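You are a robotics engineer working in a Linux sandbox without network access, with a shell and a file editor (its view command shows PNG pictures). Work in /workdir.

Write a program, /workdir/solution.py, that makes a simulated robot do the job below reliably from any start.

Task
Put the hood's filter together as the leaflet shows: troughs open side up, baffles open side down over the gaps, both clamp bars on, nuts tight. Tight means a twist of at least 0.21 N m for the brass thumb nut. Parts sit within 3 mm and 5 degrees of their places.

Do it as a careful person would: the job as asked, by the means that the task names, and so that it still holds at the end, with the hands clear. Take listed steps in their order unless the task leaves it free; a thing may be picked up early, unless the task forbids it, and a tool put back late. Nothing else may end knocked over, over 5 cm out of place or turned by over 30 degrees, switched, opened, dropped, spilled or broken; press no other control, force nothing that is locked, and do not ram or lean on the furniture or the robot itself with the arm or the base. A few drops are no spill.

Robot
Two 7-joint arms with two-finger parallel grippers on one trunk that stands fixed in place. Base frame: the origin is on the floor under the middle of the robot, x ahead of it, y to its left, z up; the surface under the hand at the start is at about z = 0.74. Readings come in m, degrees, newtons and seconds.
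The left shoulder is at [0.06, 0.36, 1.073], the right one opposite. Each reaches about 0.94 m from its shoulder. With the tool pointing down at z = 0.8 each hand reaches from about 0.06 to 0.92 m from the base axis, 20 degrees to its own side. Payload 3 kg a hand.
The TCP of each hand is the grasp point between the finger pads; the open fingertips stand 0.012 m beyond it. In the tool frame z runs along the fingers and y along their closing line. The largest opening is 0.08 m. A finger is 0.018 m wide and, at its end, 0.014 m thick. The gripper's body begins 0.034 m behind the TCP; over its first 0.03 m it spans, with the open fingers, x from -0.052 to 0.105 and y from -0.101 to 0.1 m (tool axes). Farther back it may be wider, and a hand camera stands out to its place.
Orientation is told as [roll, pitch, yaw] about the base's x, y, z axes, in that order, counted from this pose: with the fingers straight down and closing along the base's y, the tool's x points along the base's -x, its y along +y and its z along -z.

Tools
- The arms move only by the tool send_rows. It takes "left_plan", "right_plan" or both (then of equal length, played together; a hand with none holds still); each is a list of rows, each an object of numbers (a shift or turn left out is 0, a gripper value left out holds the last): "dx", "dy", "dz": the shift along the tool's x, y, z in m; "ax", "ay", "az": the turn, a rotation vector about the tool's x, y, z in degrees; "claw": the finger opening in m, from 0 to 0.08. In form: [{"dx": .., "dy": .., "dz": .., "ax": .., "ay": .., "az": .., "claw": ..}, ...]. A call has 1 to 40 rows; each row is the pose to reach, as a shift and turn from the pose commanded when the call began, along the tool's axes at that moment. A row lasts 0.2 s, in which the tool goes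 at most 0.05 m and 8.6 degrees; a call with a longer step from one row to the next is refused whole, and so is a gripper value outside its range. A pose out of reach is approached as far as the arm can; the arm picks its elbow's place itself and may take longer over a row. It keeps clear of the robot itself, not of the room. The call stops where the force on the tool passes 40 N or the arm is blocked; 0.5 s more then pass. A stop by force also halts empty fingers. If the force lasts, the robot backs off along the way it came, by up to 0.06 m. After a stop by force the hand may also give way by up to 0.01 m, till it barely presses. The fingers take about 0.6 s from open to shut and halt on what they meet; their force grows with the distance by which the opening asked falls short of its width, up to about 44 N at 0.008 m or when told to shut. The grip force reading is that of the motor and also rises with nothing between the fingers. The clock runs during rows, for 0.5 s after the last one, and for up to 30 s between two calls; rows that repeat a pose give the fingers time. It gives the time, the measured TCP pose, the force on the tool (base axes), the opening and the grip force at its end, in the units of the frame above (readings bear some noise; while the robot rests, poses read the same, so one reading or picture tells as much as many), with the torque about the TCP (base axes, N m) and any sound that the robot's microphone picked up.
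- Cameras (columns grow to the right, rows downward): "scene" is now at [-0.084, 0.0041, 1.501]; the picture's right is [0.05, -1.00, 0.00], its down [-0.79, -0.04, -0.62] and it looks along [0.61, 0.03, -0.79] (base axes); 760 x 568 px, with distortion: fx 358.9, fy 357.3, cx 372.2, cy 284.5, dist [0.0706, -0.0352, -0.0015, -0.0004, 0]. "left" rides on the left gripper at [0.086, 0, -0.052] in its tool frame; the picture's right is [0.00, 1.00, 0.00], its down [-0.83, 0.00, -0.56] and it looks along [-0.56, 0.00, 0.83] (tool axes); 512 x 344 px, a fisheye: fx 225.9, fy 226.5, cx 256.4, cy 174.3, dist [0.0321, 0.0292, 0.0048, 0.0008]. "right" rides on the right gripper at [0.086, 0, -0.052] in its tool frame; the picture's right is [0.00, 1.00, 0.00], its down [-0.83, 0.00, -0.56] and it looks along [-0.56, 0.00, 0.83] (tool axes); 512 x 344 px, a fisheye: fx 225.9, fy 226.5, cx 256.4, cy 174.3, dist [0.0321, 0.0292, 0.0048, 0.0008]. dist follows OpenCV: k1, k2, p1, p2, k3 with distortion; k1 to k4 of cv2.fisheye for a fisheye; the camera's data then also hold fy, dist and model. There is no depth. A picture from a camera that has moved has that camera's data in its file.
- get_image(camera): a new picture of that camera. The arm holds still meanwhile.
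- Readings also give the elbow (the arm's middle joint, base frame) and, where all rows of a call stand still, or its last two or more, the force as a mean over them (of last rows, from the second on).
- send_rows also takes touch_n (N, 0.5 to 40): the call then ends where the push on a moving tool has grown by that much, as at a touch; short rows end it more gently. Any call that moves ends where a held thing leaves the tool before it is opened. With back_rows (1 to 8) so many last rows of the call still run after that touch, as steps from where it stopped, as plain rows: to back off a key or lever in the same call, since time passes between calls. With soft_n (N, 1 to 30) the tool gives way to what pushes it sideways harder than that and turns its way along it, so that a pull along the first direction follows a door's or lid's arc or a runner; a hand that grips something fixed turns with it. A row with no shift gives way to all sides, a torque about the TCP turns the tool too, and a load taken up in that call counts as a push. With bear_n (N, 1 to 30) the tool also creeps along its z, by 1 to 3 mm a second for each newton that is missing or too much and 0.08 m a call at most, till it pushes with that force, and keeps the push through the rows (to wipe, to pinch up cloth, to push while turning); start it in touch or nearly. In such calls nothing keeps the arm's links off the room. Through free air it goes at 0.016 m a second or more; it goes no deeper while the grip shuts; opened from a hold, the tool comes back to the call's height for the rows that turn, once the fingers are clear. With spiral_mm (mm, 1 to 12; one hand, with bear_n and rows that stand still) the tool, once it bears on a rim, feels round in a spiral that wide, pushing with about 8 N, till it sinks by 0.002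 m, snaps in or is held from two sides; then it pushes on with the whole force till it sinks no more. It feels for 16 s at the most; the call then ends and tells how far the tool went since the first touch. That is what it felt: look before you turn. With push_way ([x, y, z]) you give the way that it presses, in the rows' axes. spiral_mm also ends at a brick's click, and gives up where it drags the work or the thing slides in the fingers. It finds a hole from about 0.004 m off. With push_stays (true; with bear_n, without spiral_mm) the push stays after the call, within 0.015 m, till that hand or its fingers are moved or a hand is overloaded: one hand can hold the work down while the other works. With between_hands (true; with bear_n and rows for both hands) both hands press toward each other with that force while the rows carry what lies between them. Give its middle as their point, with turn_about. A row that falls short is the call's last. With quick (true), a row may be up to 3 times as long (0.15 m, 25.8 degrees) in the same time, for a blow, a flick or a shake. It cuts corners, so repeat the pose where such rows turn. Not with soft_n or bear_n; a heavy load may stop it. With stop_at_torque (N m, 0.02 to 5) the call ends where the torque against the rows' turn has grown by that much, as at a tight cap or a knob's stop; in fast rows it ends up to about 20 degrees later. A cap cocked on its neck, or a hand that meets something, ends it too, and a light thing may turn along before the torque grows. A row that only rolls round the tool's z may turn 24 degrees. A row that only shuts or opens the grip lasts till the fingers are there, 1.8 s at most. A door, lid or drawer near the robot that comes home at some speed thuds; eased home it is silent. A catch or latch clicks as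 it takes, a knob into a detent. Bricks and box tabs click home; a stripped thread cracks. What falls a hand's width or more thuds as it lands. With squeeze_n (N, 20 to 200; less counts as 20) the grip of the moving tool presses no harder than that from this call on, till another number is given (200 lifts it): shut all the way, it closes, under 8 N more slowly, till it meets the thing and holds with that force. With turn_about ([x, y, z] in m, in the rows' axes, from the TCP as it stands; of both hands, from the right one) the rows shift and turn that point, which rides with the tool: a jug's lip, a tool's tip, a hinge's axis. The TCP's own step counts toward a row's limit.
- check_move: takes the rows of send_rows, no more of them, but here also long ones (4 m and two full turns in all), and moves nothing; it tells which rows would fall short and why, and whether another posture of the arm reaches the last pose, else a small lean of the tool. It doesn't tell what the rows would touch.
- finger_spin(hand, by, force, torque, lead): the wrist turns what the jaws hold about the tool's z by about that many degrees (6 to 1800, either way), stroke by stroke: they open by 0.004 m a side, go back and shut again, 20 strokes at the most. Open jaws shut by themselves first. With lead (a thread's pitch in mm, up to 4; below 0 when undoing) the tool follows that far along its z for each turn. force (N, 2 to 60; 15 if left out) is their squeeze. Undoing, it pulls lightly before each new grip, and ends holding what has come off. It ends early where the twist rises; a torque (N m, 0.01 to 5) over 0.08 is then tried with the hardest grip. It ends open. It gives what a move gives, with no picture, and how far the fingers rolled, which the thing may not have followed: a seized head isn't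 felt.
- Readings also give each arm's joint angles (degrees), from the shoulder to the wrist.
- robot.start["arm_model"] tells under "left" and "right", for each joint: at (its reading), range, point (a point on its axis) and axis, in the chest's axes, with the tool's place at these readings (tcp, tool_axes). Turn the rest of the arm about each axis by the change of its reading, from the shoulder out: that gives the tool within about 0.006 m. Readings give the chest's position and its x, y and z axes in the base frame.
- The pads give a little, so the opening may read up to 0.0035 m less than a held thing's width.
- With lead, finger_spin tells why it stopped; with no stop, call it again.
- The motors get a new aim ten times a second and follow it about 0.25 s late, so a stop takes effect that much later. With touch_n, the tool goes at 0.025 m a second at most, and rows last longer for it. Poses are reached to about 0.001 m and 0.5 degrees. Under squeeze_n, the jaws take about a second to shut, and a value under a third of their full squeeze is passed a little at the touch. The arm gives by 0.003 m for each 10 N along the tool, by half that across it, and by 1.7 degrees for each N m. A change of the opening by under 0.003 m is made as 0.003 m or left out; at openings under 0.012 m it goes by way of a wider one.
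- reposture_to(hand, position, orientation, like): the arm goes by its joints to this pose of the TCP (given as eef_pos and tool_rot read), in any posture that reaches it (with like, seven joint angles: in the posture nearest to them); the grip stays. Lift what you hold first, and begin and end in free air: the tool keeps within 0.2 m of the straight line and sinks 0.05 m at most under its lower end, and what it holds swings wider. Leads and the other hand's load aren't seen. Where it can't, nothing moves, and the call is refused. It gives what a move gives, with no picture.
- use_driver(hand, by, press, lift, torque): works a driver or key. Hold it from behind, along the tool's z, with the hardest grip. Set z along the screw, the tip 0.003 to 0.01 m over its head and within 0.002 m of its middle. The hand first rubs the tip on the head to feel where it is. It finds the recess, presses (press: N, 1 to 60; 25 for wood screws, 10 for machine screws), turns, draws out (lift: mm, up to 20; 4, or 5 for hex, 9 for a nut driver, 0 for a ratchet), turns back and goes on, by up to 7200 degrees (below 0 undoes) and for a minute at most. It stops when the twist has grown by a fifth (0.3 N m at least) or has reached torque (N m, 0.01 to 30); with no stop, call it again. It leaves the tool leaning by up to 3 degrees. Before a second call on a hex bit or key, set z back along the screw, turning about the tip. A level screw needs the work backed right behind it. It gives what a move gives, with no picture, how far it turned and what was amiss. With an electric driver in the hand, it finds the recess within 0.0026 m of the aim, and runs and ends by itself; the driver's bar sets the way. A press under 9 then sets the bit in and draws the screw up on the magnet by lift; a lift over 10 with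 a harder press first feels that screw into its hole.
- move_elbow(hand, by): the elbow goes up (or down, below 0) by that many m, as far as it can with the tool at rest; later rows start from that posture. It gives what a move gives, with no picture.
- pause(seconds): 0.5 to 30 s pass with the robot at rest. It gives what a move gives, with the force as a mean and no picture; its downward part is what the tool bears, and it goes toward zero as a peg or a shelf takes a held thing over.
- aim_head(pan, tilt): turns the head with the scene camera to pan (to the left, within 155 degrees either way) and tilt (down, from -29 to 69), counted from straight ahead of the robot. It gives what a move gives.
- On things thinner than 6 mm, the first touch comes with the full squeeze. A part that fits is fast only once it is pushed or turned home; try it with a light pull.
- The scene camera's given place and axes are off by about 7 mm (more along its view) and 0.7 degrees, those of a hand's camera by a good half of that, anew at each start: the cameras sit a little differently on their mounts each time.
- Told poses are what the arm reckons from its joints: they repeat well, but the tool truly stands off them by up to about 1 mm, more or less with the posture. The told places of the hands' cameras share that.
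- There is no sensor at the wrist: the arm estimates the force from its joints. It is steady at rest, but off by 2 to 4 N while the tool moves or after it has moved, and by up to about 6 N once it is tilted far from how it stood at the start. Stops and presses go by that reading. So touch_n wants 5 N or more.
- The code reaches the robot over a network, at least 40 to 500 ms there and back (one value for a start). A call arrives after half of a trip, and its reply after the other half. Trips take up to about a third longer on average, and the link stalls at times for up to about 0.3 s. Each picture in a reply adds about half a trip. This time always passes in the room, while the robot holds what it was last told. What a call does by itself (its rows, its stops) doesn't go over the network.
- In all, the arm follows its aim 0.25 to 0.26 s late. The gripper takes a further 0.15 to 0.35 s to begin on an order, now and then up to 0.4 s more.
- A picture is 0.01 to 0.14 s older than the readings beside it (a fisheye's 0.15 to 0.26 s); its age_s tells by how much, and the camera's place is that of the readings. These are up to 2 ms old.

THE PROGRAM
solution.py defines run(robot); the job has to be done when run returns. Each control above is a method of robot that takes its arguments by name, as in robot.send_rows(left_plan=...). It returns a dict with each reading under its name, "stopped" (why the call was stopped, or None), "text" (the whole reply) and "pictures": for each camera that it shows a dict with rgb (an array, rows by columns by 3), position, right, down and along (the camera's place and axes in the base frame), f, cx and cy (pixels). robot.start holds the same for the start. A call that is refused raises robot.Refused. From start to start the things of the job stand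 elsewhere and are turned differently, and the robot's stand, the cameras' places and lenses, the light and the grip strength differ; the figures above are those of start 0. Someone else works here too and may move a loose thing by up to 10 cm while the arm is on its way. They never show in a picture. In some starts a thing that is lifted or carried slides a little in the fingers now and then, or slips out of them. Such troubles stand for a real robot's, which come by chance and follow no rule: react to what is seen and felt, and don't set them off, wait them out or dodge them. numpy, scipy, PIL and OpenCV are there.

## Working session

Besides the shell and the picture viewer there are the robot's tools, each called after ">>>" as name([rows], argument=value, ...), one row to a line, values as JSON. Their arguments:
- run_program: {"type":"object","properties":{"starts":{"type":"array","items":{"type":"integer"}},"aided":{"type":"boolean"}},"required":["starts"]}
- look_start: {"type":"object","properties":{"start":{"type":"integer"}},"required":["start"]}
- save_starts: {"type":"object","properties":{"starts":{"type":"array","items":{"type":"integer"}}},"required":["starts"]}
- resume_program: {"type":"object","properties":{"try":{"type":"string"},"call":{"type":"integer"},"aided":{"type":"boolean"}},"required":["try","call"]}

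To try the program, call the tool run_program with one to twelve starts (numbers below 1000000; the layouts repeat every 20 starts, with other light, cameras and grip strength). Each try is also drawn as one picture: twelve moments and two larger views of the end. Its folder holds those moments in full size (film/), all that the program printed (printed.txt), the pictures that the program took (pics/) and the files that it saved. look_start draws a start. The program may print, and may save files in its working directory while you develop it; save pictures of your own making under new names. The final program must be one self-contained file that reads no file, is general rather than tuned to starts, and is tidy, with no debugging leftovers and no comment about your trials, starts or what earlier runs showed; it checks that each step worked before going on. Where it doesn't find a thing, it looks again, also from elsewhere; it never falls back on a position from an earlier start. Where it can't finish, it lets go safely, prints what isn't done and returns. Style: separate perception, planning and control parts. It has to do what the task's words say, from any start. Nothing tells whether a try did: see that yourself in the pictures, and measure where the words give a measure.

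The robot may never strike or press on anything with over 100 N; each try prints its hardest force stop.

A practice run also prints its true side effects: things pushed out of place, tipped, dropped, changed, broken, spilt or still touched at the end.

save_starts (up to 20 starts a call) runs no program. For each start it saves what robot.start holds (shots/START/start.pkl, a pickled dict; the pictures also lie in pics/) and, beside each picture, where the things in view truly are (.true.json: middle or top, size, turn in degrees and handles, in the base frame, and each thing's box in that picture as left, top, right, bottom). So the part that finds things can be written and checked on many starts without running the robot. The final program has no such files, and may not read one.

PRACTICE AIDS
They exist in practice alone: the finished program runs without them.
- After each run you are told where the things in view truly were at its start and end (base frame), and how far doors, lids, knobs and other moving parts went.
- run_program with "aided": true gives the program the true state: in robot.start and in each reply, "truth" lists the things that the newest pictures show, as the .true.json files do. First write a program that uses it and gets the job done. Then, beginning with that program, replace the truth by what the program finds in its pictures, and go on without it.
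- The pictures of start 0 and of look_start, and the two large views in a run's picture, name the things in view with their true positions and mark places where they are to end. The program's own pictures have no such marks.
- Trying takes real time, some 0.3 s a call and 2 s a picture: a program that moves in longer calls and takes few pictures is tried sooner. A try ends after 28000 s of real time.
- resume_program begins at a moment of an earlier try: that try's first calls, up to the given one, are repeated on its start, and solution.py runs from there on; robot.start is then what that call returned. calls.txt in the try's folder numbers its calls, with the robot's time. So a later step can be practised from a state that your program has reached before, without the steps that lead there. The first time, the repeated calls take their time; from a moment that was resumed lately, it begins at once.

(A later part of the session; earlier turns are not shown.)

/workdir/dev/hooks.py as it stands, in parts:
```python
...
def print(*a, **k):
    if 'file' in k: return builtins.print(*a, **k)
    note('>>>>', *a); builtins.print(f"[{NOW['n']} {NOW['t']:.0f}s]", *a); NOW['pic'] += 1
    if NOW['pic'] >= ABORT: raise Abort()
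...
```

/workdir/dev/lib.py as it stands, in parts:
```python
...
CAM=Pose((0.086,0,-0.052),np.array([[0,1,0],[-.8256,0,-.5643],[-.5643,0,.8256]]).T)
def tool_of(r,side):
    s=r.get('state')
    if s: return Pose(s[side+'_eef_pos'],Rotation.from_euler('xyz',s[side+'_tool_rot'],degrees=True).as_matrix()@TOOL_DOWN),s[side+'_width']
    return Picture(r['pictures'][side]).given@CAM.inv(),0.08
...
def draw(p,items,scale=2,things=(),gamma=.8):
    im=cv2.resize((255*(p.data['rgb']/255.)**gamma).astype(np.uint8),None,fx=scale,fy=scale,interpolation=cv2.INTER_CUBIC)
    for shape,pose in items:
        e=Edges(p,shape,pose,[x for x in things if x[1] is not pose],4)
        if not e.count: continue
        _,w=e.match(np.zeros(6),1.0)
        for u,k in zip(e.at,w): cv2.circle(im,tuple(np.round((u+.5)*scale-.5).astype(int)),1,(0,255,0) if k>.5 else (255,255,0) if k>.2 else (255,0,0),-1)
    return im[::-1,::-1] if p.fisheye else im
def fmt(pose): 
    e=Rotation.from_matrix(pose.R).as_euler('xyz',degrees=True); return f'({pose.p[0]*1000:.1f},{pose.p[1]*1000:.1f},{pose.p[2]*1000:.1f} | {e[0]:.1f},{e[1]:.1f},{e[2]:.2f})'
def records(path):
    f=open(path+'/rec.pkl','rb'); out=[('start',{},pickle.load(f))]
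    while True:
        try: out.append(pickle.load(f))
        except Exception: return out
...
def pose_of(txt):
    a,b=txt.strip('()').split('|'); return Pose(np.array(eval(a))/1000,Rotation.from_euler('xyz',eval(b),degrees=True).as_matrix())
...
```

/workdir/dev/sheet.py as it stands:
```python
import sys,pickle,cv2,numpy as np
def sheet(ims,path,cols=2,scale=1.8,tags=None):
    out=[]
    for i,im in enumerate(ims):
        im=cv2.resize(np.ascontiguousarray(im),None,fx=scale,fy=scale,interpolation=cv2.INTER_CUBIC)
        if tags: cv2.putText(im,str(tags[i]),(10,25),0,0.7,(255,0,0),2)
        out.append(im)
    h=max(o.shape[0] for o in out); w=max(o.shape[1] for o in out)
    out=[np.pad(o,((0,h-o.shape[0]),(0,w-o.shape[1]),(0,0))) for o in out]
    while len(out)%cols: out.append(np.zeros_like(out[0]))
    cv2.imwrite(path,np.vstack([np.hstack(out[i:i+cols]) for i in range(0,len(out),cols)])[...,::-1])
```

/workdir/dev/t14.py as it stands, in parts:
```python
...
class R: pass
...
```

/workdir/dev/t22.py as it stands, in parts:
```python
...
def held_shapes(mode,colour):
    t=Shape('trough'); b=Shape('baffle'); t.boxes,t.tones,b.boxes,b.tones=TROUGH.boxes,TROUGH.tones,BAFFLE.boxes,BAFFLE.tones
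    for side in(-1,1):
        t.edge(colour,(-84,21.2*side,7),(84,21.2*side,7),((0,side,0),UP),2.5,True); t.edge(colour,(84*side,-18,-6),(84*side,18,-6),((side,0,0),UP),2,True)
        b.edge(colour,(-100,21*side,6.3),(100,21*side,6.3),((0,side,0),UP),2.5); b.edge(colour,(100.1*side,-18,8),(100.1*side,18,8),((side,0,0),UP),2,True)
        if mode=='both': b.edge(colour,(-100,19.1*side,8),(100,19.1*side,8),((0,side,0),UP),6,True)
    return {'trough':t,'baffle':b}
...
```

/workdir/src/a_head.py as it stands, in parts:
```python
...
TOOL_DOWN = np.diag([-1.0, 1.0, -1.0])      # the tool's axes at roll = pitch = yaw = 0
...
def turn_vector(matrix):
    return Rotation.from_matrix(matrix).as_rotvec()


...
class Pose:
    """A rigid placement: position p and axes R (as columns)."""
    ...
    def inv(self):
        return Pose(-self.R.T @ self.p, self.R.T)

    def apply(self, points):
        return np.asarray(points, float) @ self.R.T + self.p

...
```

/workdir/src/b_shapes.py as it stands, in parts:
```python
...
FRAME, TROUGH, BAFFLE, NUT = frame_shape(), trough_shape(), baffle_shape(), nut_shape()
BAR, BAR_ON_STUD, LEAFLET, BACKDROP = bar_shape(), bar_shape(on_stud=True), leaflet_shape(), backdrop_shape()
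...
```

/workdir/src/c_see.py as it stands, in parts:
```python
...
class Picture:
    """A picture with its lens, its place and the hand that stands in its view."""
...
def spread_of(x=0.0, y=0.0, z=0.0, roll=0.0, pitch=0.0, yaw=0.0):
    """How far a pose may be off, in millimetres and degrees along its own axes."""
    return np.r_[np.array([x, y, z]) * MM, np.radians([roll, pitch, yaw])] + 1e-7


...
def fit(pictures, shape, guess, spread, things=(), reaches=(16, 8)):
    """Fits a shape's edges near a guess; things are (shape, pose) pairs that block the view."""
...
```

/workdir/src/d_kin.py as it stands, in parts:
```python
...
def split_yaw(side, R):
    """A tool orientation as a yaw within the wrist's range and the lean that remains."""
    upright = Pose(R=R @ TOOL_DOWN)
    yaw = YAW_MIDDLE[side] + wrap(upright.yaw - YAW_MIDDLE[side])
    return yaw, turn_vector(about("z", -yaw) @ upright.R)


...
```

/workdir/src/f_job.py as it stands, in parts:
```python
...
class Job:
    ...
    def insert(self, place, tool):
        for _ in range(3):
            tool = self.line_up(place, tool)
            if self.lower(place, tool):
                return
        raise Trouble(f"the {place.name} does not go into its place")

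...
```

View /workdir/tmp/a.png

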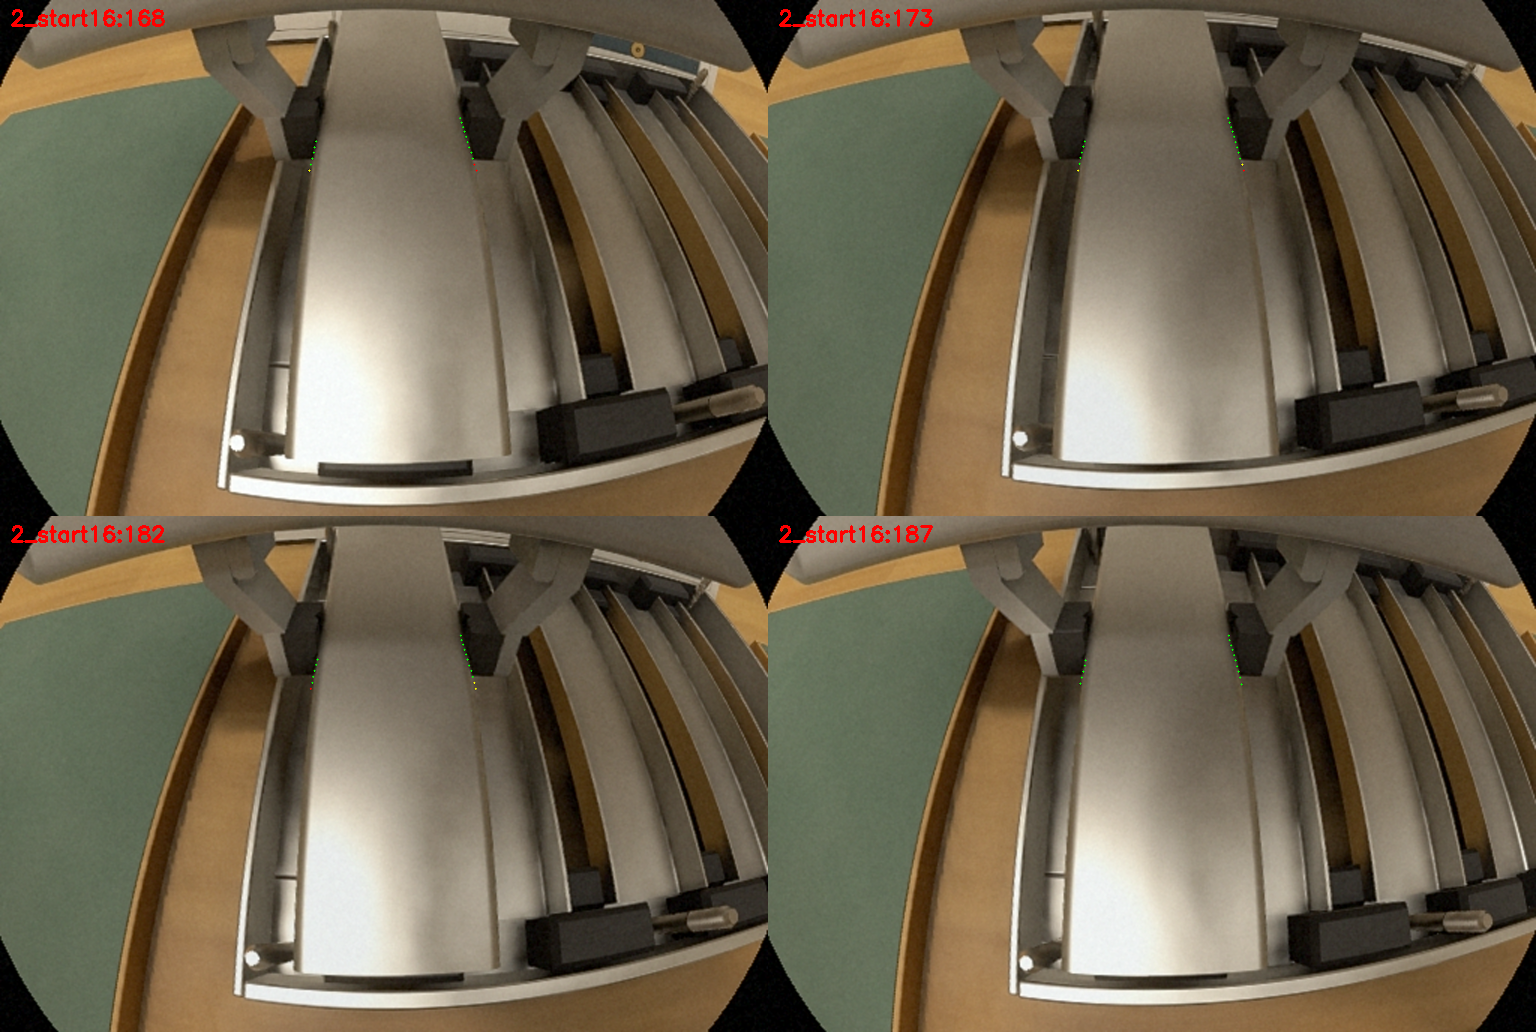

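```bash
cd /workdir && cat > dev/t23.py <<'E'
from t22 import *
def go(mode,colour,mask=True,verbose=False):
    SH={'trough':TROUGH,'baffle':BAFFLE} if mode=='old' else held_shapes(mode,colour); E=[]
    BACKDROP.tones[:]=colour
    for seq in S:
        if not seq[0]['logged'] or not seq[0]['tag'].startswith('3_'): continue
        h=pose_of(seq[0]['logged']); hold=Pose(h.p,h.R@TOOL_DOWN); sh=SH[seq[0]['name']]; L=.1 if seq[0]['name']=='baffle' else .084
        ends=np.array([[L,0,0],[-L,0,0]])+[0,0,.008 if L==.1 else -.006]
        for i,s in enumerate(seq):
            if i==0 or not s['logged']: continue
            p=Picture(s['data'],Pose(*s['mount']),Pose(*s['tool']),s['w']); things=[(BACKDROP,Pose(*s['frame']))]*mask
            sw=dict(y=.07,roll=.07,yaw=.05)
            near,far=(fit([p],sh,p.tool@hold,spread_of(x=x,z=z,pitch=pt,**sw),things,reaches=rc) for x,z,pt,rc in((1.0,1.5,1,(6,)),(6,5,4,(24,10))))
            f=far if far.support>near.support+.08 else near
            dx=((p.tool.inv()@f.pose).apply(ends)[:,0].max()-hold.apply(ends)[:,0].max())*1000
            E.append([dx,(s['true'][0]-seq[0]['true'][0])*1000,f.support,L==.1,f is far])
            if verbose and abs(dx)>.6: print(s['tag'],s['name'],'dx %.1f true %.1f sup %.2f far %d'%(dx,E[-1][1],f.support,f is far))
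    E=np.array(E)
    for b in(0,1):
        X=E[E[:,3]==b]; print(mode,colour,mask,'baffle' if b else 'trough',len(X),'dx mean %.2f rms %.2f max %.1f far %d | sup min %.2f med %.2f'%(X[:,0].mean(),np.sqrt((X[:,0]**2).mean()),abs(X[:,0]).max(),X[:,4].sum(),X[:,2].min(),np.median(X[:,2])))
go('old','steel',False); go('old','steel',True,True); go('outer','steel'); go('both','steel')
E
python dev/t23.py; sed -n 1,30p dev/t14.py
```

```text
old steel False trough 14 dx mean -0.02 rms 0.44 max 0.9 far 1 | sup min 0.39 med 0.46
old steel False baffle 54 dx mean 0.33 rms 0.89 max 2.2 far 11 | sup min 0.25 med 0.34
3_start0:44 trough dx -0.9 true -0.2 sup 0.57 far 0
3_start0:132 baffle dx 1.2 true -0.5 sup 0.43 far 0
3_start0:299 baffle dx -0.9 true -0.4 sup 0.35 far 1
3_start0:346 baffle dx -0.9 true -0.4 sup 0.29 far 0
3_start0:360 baffle dx -0.6 true -0.1 sup 0.34 far 0
3_start0:419 baffle dx -0.8 true -0.1 sup 0.30 far 0
3_start3:59 trough dx 0.8 true -1.0 sup 0.63 far 0
3_start3:111 trough dx 0.6 true -1.0 sup 0.56 far 0
3_start3:139 baffle dx 1.7 true 1.1 sup 0.60 far 1
3_start3:187 baffle dx -1.5 true -0.2 sup 0.46 far 0
3_start3:200 baffle dx -1.6 true -0.0 sup 0.47 far 1
3_start3:213 baffle dx -1.8 true -0.4 sup 0.46 far 1
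3_start3:244 baffle dx 1.2 true 0.4 sup 0.47 far 0
3_start3:257 baffle dx 2.0 true 0.9 sup 0.53 far 1
3_start3:270 baffle dx 2.2 true 0.9 sup 0.58 far 1
3_start3:318 baffle dx 0.7 true -0.3 sup 0.49 far 0
3_start3:331 baffle dx 0.8 true -0.3 sup 0.51 far 0
3_start16:140 baffle dx 1.4 true 0.4 sup 0.44 far 1
3_start16:187 baffle dx 1.2 true -0.1 sup 0.34 far 0
3_start16:200 baffle dx 1.0 true -0.0 sup 0.43 far 0
3_start16:213 baffle dx 0.7 true -0.1 sup 0.35 far 0
3_start16:244 baffle dx 1.1 true 0.7 sup 0.38 far 0
3_start16:257 baffle dx 1.2 true 0.1 sup 0.36 far 1
3_start16:270 baffle dx 1.4 true 0.1 sup 0.38 far 1
3_start16:301 baffle dx 0.8 true 0.9 sup 0.44 far 0
3_start16:314 baffle dx 0.6 true 1.0 sup 0.43 far 0
3_start16:359 baffle dx 1.5 true -0.0 sup 0.39 far 1
3_start16:372 baffle dx 0.8 true 0.1 sup 0.34 far 0
3_start16:379 baffle dx 0.7 true -0.4 sup 0.38 far 0
3_start16:392 baffle dx 1.1 true 0.1 sup 0.41 far 0
3_start16:423 baffle dx 1.4 true 1.3 sup 0.42 far 1
3_start16:436 baffle dx 1.1 true 1.2 sup 0.40 far 0
3_start16:449 baffle dx 0.8 true 0.3 sup 0.40 far 0
old steel True trough 14 dx mean -0.02 rms 0.44 max 0.9 far 1 | sup min 0.56 med 0.63
old steel True baffle 54 dx mean 0.31 rms 0.94 max 2.2 far 12 | sup min 0.28 med 0.38
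outer steel True trough 14 dx mean -0.02 rms 0.44 max 0.9 far 2 | sup min 0.47 med 0.57
outer steel True baffle 54 dx mean 0.32 rms 0.94 max 2.3 far 12 | sup min 0.31 med 0.52
both steel True trough 14 dx mean -0.02 rms 0.44 max 0.9 far 2 | sup min 0.47 med 0.57
both steel True baffle 54 dx mean 0.28 rms 0.78 max 2.0 far 6 | sup min 0.22 med 0.37
from lib import *
class R: pass
import io
for s in [int(a) for a in sys.argv[1:]] or range(20):
    st=pickle.load(open(f'shots/{s}/start.pkl','rb')); T=json.load(open(f'shots/{s}/pics/000_scene.true.json'))['things']
    r=R(); r.start=st; arms=[Arm(r,'left'),Arm(r,'right')]; W=World(); t0=time.time()
    p=Picture(st['pictures']['scene']); F=find_frame(p); L=find_leaflet(p,F); W.frame=tpose([t for t in T if t['name']=='filter frame'][0]); W.leaflet=L.shifted(W.frame.p-F.p); W.overview=p
    def goto(a,goal,then=()):
        m,a.joints=a.kinematics.route(a.joints,a.pose,way_round(a.side,a.pose,goal,W.leaflet),then); a.pose=goal; return m
    o=f'{s} draw {draw_needed(W)*1000:.0f} home'+''.join(f' {goto(a,a.home):.0f}' for a in arms)
    for t in T:
        n=t['name'].split()[-1]; sh={'trough':TROUGH,'baffle':BAFFLE,'bar':BAR,'nut':NUT}.get(n)
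        if sh:
            q=tpose(t)
            if n=='nut' and t['tilt']>10: q=Pose(q.p,about('z',180)@about('y',t['tilt']))
            W.loose.append(Part(sh,q)); W.loose[-1].examined=True
    for pl in PLACES:
        for _ in range(3):
            P=plan_pick(W,arms,[x for x in W.loose if x.shape is pl.shape],pl)
            if P is None: o+=' NONE'; break
            a=P.arm; g=P.grasp; m1=goto(a,g.hover,[g.tool]); m2=goto(a,P.destination.raised(HOVER),[P.destination]); gap=leaflet_gap(W.leaflet,g.tool)
            o+=f' |{pl.shape.name[:3]} {a.side[0]} {split_yaw(a.side,g.tool.R)[0]:.0f}>{split_yaw(a.side,P.destination.R)[0]:.0f}'+(f' m{m1:.0f},{m2:.0f}' if min(m1,m2)<6 else '')+(f' c{g.cost:.0f}' if g.cost else '')+(f' gap{gap*1000:.0f}' if gap<.02 else '')
            if g.lean is None: W.loose.remove(g.part); break
            o+=f' lean{g.lean:.0f}'; g.part.pose=Pose(P.destination.p*(1,1,0)+.759*UP)
    print(o,f'{time.time()-t0:.0f}s')
```

```bash
cd /workdir && python - <<'E'
import sys; sys.path.insert(0,'dev')
from t22 import *
A={s['tag']:s for q in S for s in q}; ims=[]; tags=['3_start16:182','3_start16:187','3_start16:200','3_start0:128','3_start0:132','3_start0:135']
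for t in tags:
    s=A[t]; p=Picture(s['data'],Pose(*s['mount']),Pose(*s['tool']),s['w'])
    it=[]
    if s['logged']: h=pose_of(s['logged']); it=[(BAFFLE,p.tool@Pose(h.p,h.R@TOOL_DOWN))]
    print(t,s['logged'],fmt(p.tool.inv()@p.camera),np.round(s['true']*1000,1))
    im=draw(p,it,2); ims.append(im[330:688,260:770])
sheet(ims,'tmp/a.png',scale=1,tags=tags,cols=3) if 'cols' in sheet.__code__.co_varnames else sheet(ims,'tmp/a.png',scale=1,tags=tags)
E
```

```text
3_start16:182 (-13.5,-0.2,6.0|0.1,2.7,0.3) (85.0,2.6,-55.2 | -34.3,0.1,89.87) [-12.3   0.2   5.9]
3_start16:187 (-12.4,-0.1,6.5|0.1,2.4,0.3) (86.1,4.0,-55.1 | -34.4,0.1,89.94) [-12.3   0.2   5.4]
3_start16:200 (-12.2,-0.1,5.6|0.1,4.0,0.3) (86.1,3.8,-55.2 | -34.3,0.1,89.88) [-12.3  -0.2   5.6]
3_start0:128 (-12.5,-0.5,6.9|0.3,-0.1,-0.1) (84.3,1.8,-50.1 | -34.4,0.2,89.86) [-11.2   0.5   7.2]
3_start0:132 (-11.3,-0.6,6.4|0.3,-0.2,-0.2) (85.6,1.7,-49.8 | -34.5,-0.0,89.90) [-11.7   0.3   6.9]
3_start0:135 None (85.8,1.6,-50.0 | -34.5,-0.1,89.87) [-12.   -0.1   7.3]
```

View /workdir/tmp/a.png

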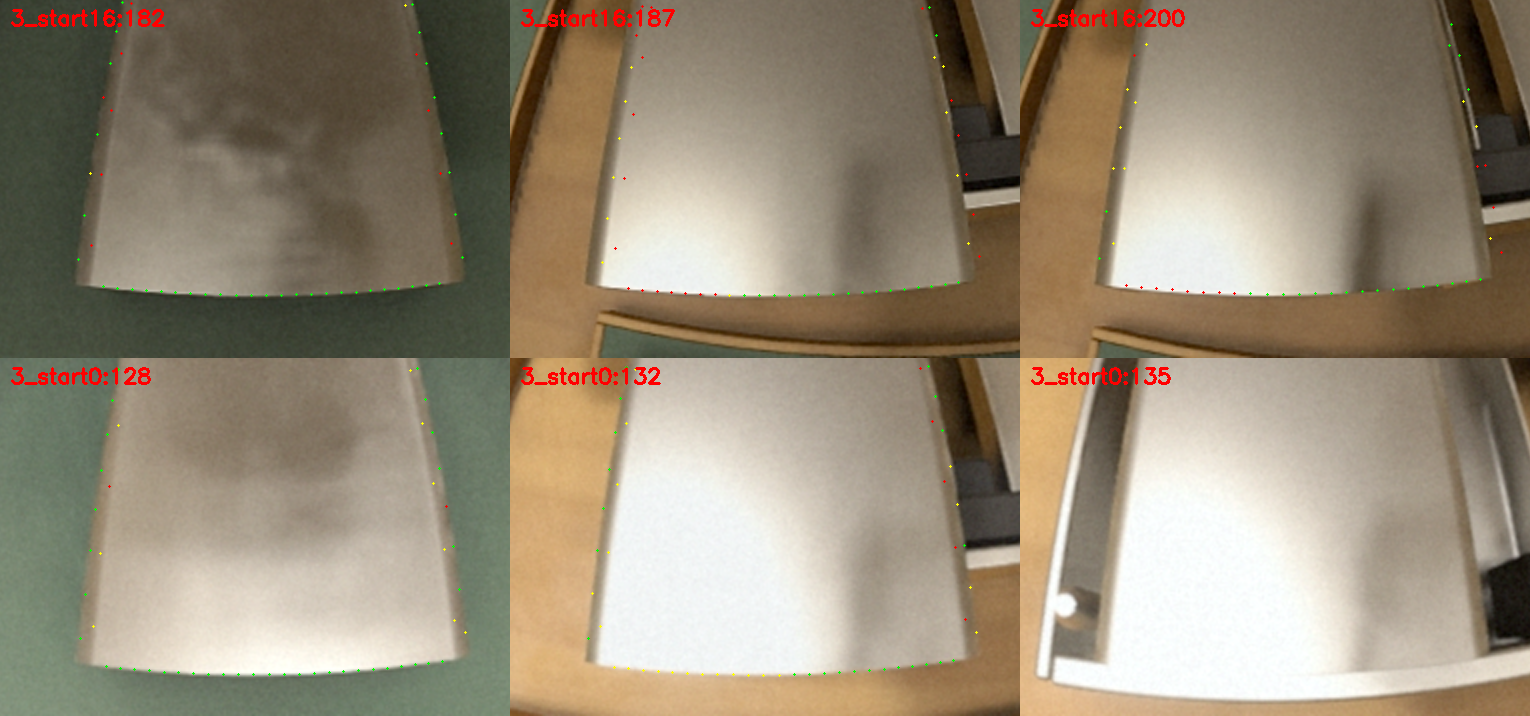

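```bash
cd /workdir && python - <<'E'
import sys; sys.path.insert(0,'dev')
from lib import *
np.set_printoptions(precision=2,suppress=True)
for run in('013_start0','013_start16','013_start3','013_start13'):
    R=records('runs/'+run)
    for side in('left','right'):
        A=[];B=[];Q=[];H=[]
        for n,(name,k,r) in enumerate(R):
            if name=='get_image' and k['camera']==side:
                r['state']=R[n-1][2]; t,w=tool_of(r,side); d=r['pictures'][side]
                g=Pose(d['position'],np.array([d['right'],d['down'],d['along']]).T); rel=t.inv()@g
                A.append(np.c_[np.eye(3),t.R.T]); B.append((rel.p-CAM.p)*1000); Q.append(np.degrees(turn_vector(CAM.R.T@rel.R))); H.append((n,round(split_yaw(side,t.R)[0]),B[-1]))
        x=np.linalg.lstsq(np.concatenate(A),np.concatenate(B),rcond=1e-2)[0]; res=np.concatenate(A)@x-np.concatenate(B)
        print(run,side,len(B),'tool',x[:3],'base',x[3:],'res',res.reshape(-1,3).std(0),'raw std',np.std(B,0),'rot',np.mean(Q,0),np.std(Q,0))
        if run=='013_start0' and side=='right': print(H[:14])
E
```

```text
013_start0 left 21 tool [ 0.36  0.02 -0.3 ] base [-0.25  0.51  0.3 ] res [0.16 0.15 0.16] raw std [0.27 0.42 0.16] rot [ 0.04  0.06 -0.03] [0.05 0.08 0.06]
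013_start0 right 85 tool [ 0.44 -0.01  0.83] base [-0.68 -0.82  1.41] res [0.14 0.17 0.16] raw std [0.33 0.72 0.16] rot [ 0.09 -0.05 -0.09] [0.09 0.06 0.07]
[(7, 6, array([ 1.41, -0.69, -0.2 ])), (10, 95, array([ 1.29,  0.75, -0.5 ])), (13, 185, array([-0.63,  0.9 , -0.5 ])), (115, 90, array([ 1.58,  0.77, -0.69])), (122, -90, array([-0.22, -0.7 , -0.65])), (128, -90, array([-0.28, -0.57, -0.7 ])), (132, 6, array([ 1.06, -0.69, -0.5 ])), (135, 5, array([ 1.22, -0.82, -0.7 ])), (142, 5, array([ 1.03, -0.83, -0.55])), (145, 90, array([ 1.2 ,  0.62, -0.7 ])), (148, 91, array([ 1.31,  1.02, -0.7 ])), (154, 91, array([ 1.29,  0.59, -0.65])), (158, 6, array([ 1.17, -0.12, -0.35])), (161, 4, array([ 1.15, -0.58, -0.38]))]
013_start16 left 28 tool [ 0.41  0.05 -0.3 ] base [ 0.46 -0.21  0.3 ] res [0.11 0.15 0.15] raw std [0.22 0.33 0.15] rot [ 0.14  0.04 -0.03] [0.02 0.05 0.02]
013_start16 right 57 tool [ 0.43  0.04 -0.16] base [-0.05  1.14  0.51] res [0.16 0.14 0.14] raw std [0.54 0.58 0.14] rot [ 0.13  0.05 -0.03] [0.03 0.04 0.03]
013_start3 left 28 tool [ 0.73 -0.06  0.62] base [-0.31 -0.29  1.  ] res [0.16 0.13 0.17] raw std [0.34 0.18 0.17] rot [ 0.09 -0.   -0.  ] [0.02 0.07 0.06]
013_start3 right 49 tool [ 0.36 -0.02  1.11] base [ 1.03 -0.37  1.77] res [0.17 0.13 0.18] raw std [0.79 0.34 0.19] rot [ 0.13 -0.04 -0.04] [0.08 0.04 0.04]
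013_start13 left 28 tool [ 0.42 -0.03 -0.42] base [-0.45  0.51  0.42] res [0.14 0.17 0.23] raw std [0.28 0.45 0.22] rot [ 0.17  0.06 -0.05] [0.04 0.04 0.03]
013_start13 right 18 tool [ 0.41 -0.04 -0.08] base [-0.42 -1.49  0.83] res [0.13 0.15 0.16] raw std [1.3  0.71 0.24] rot [ 0.15  0.05 -0.05] [0.06 0.03 0.03]
```

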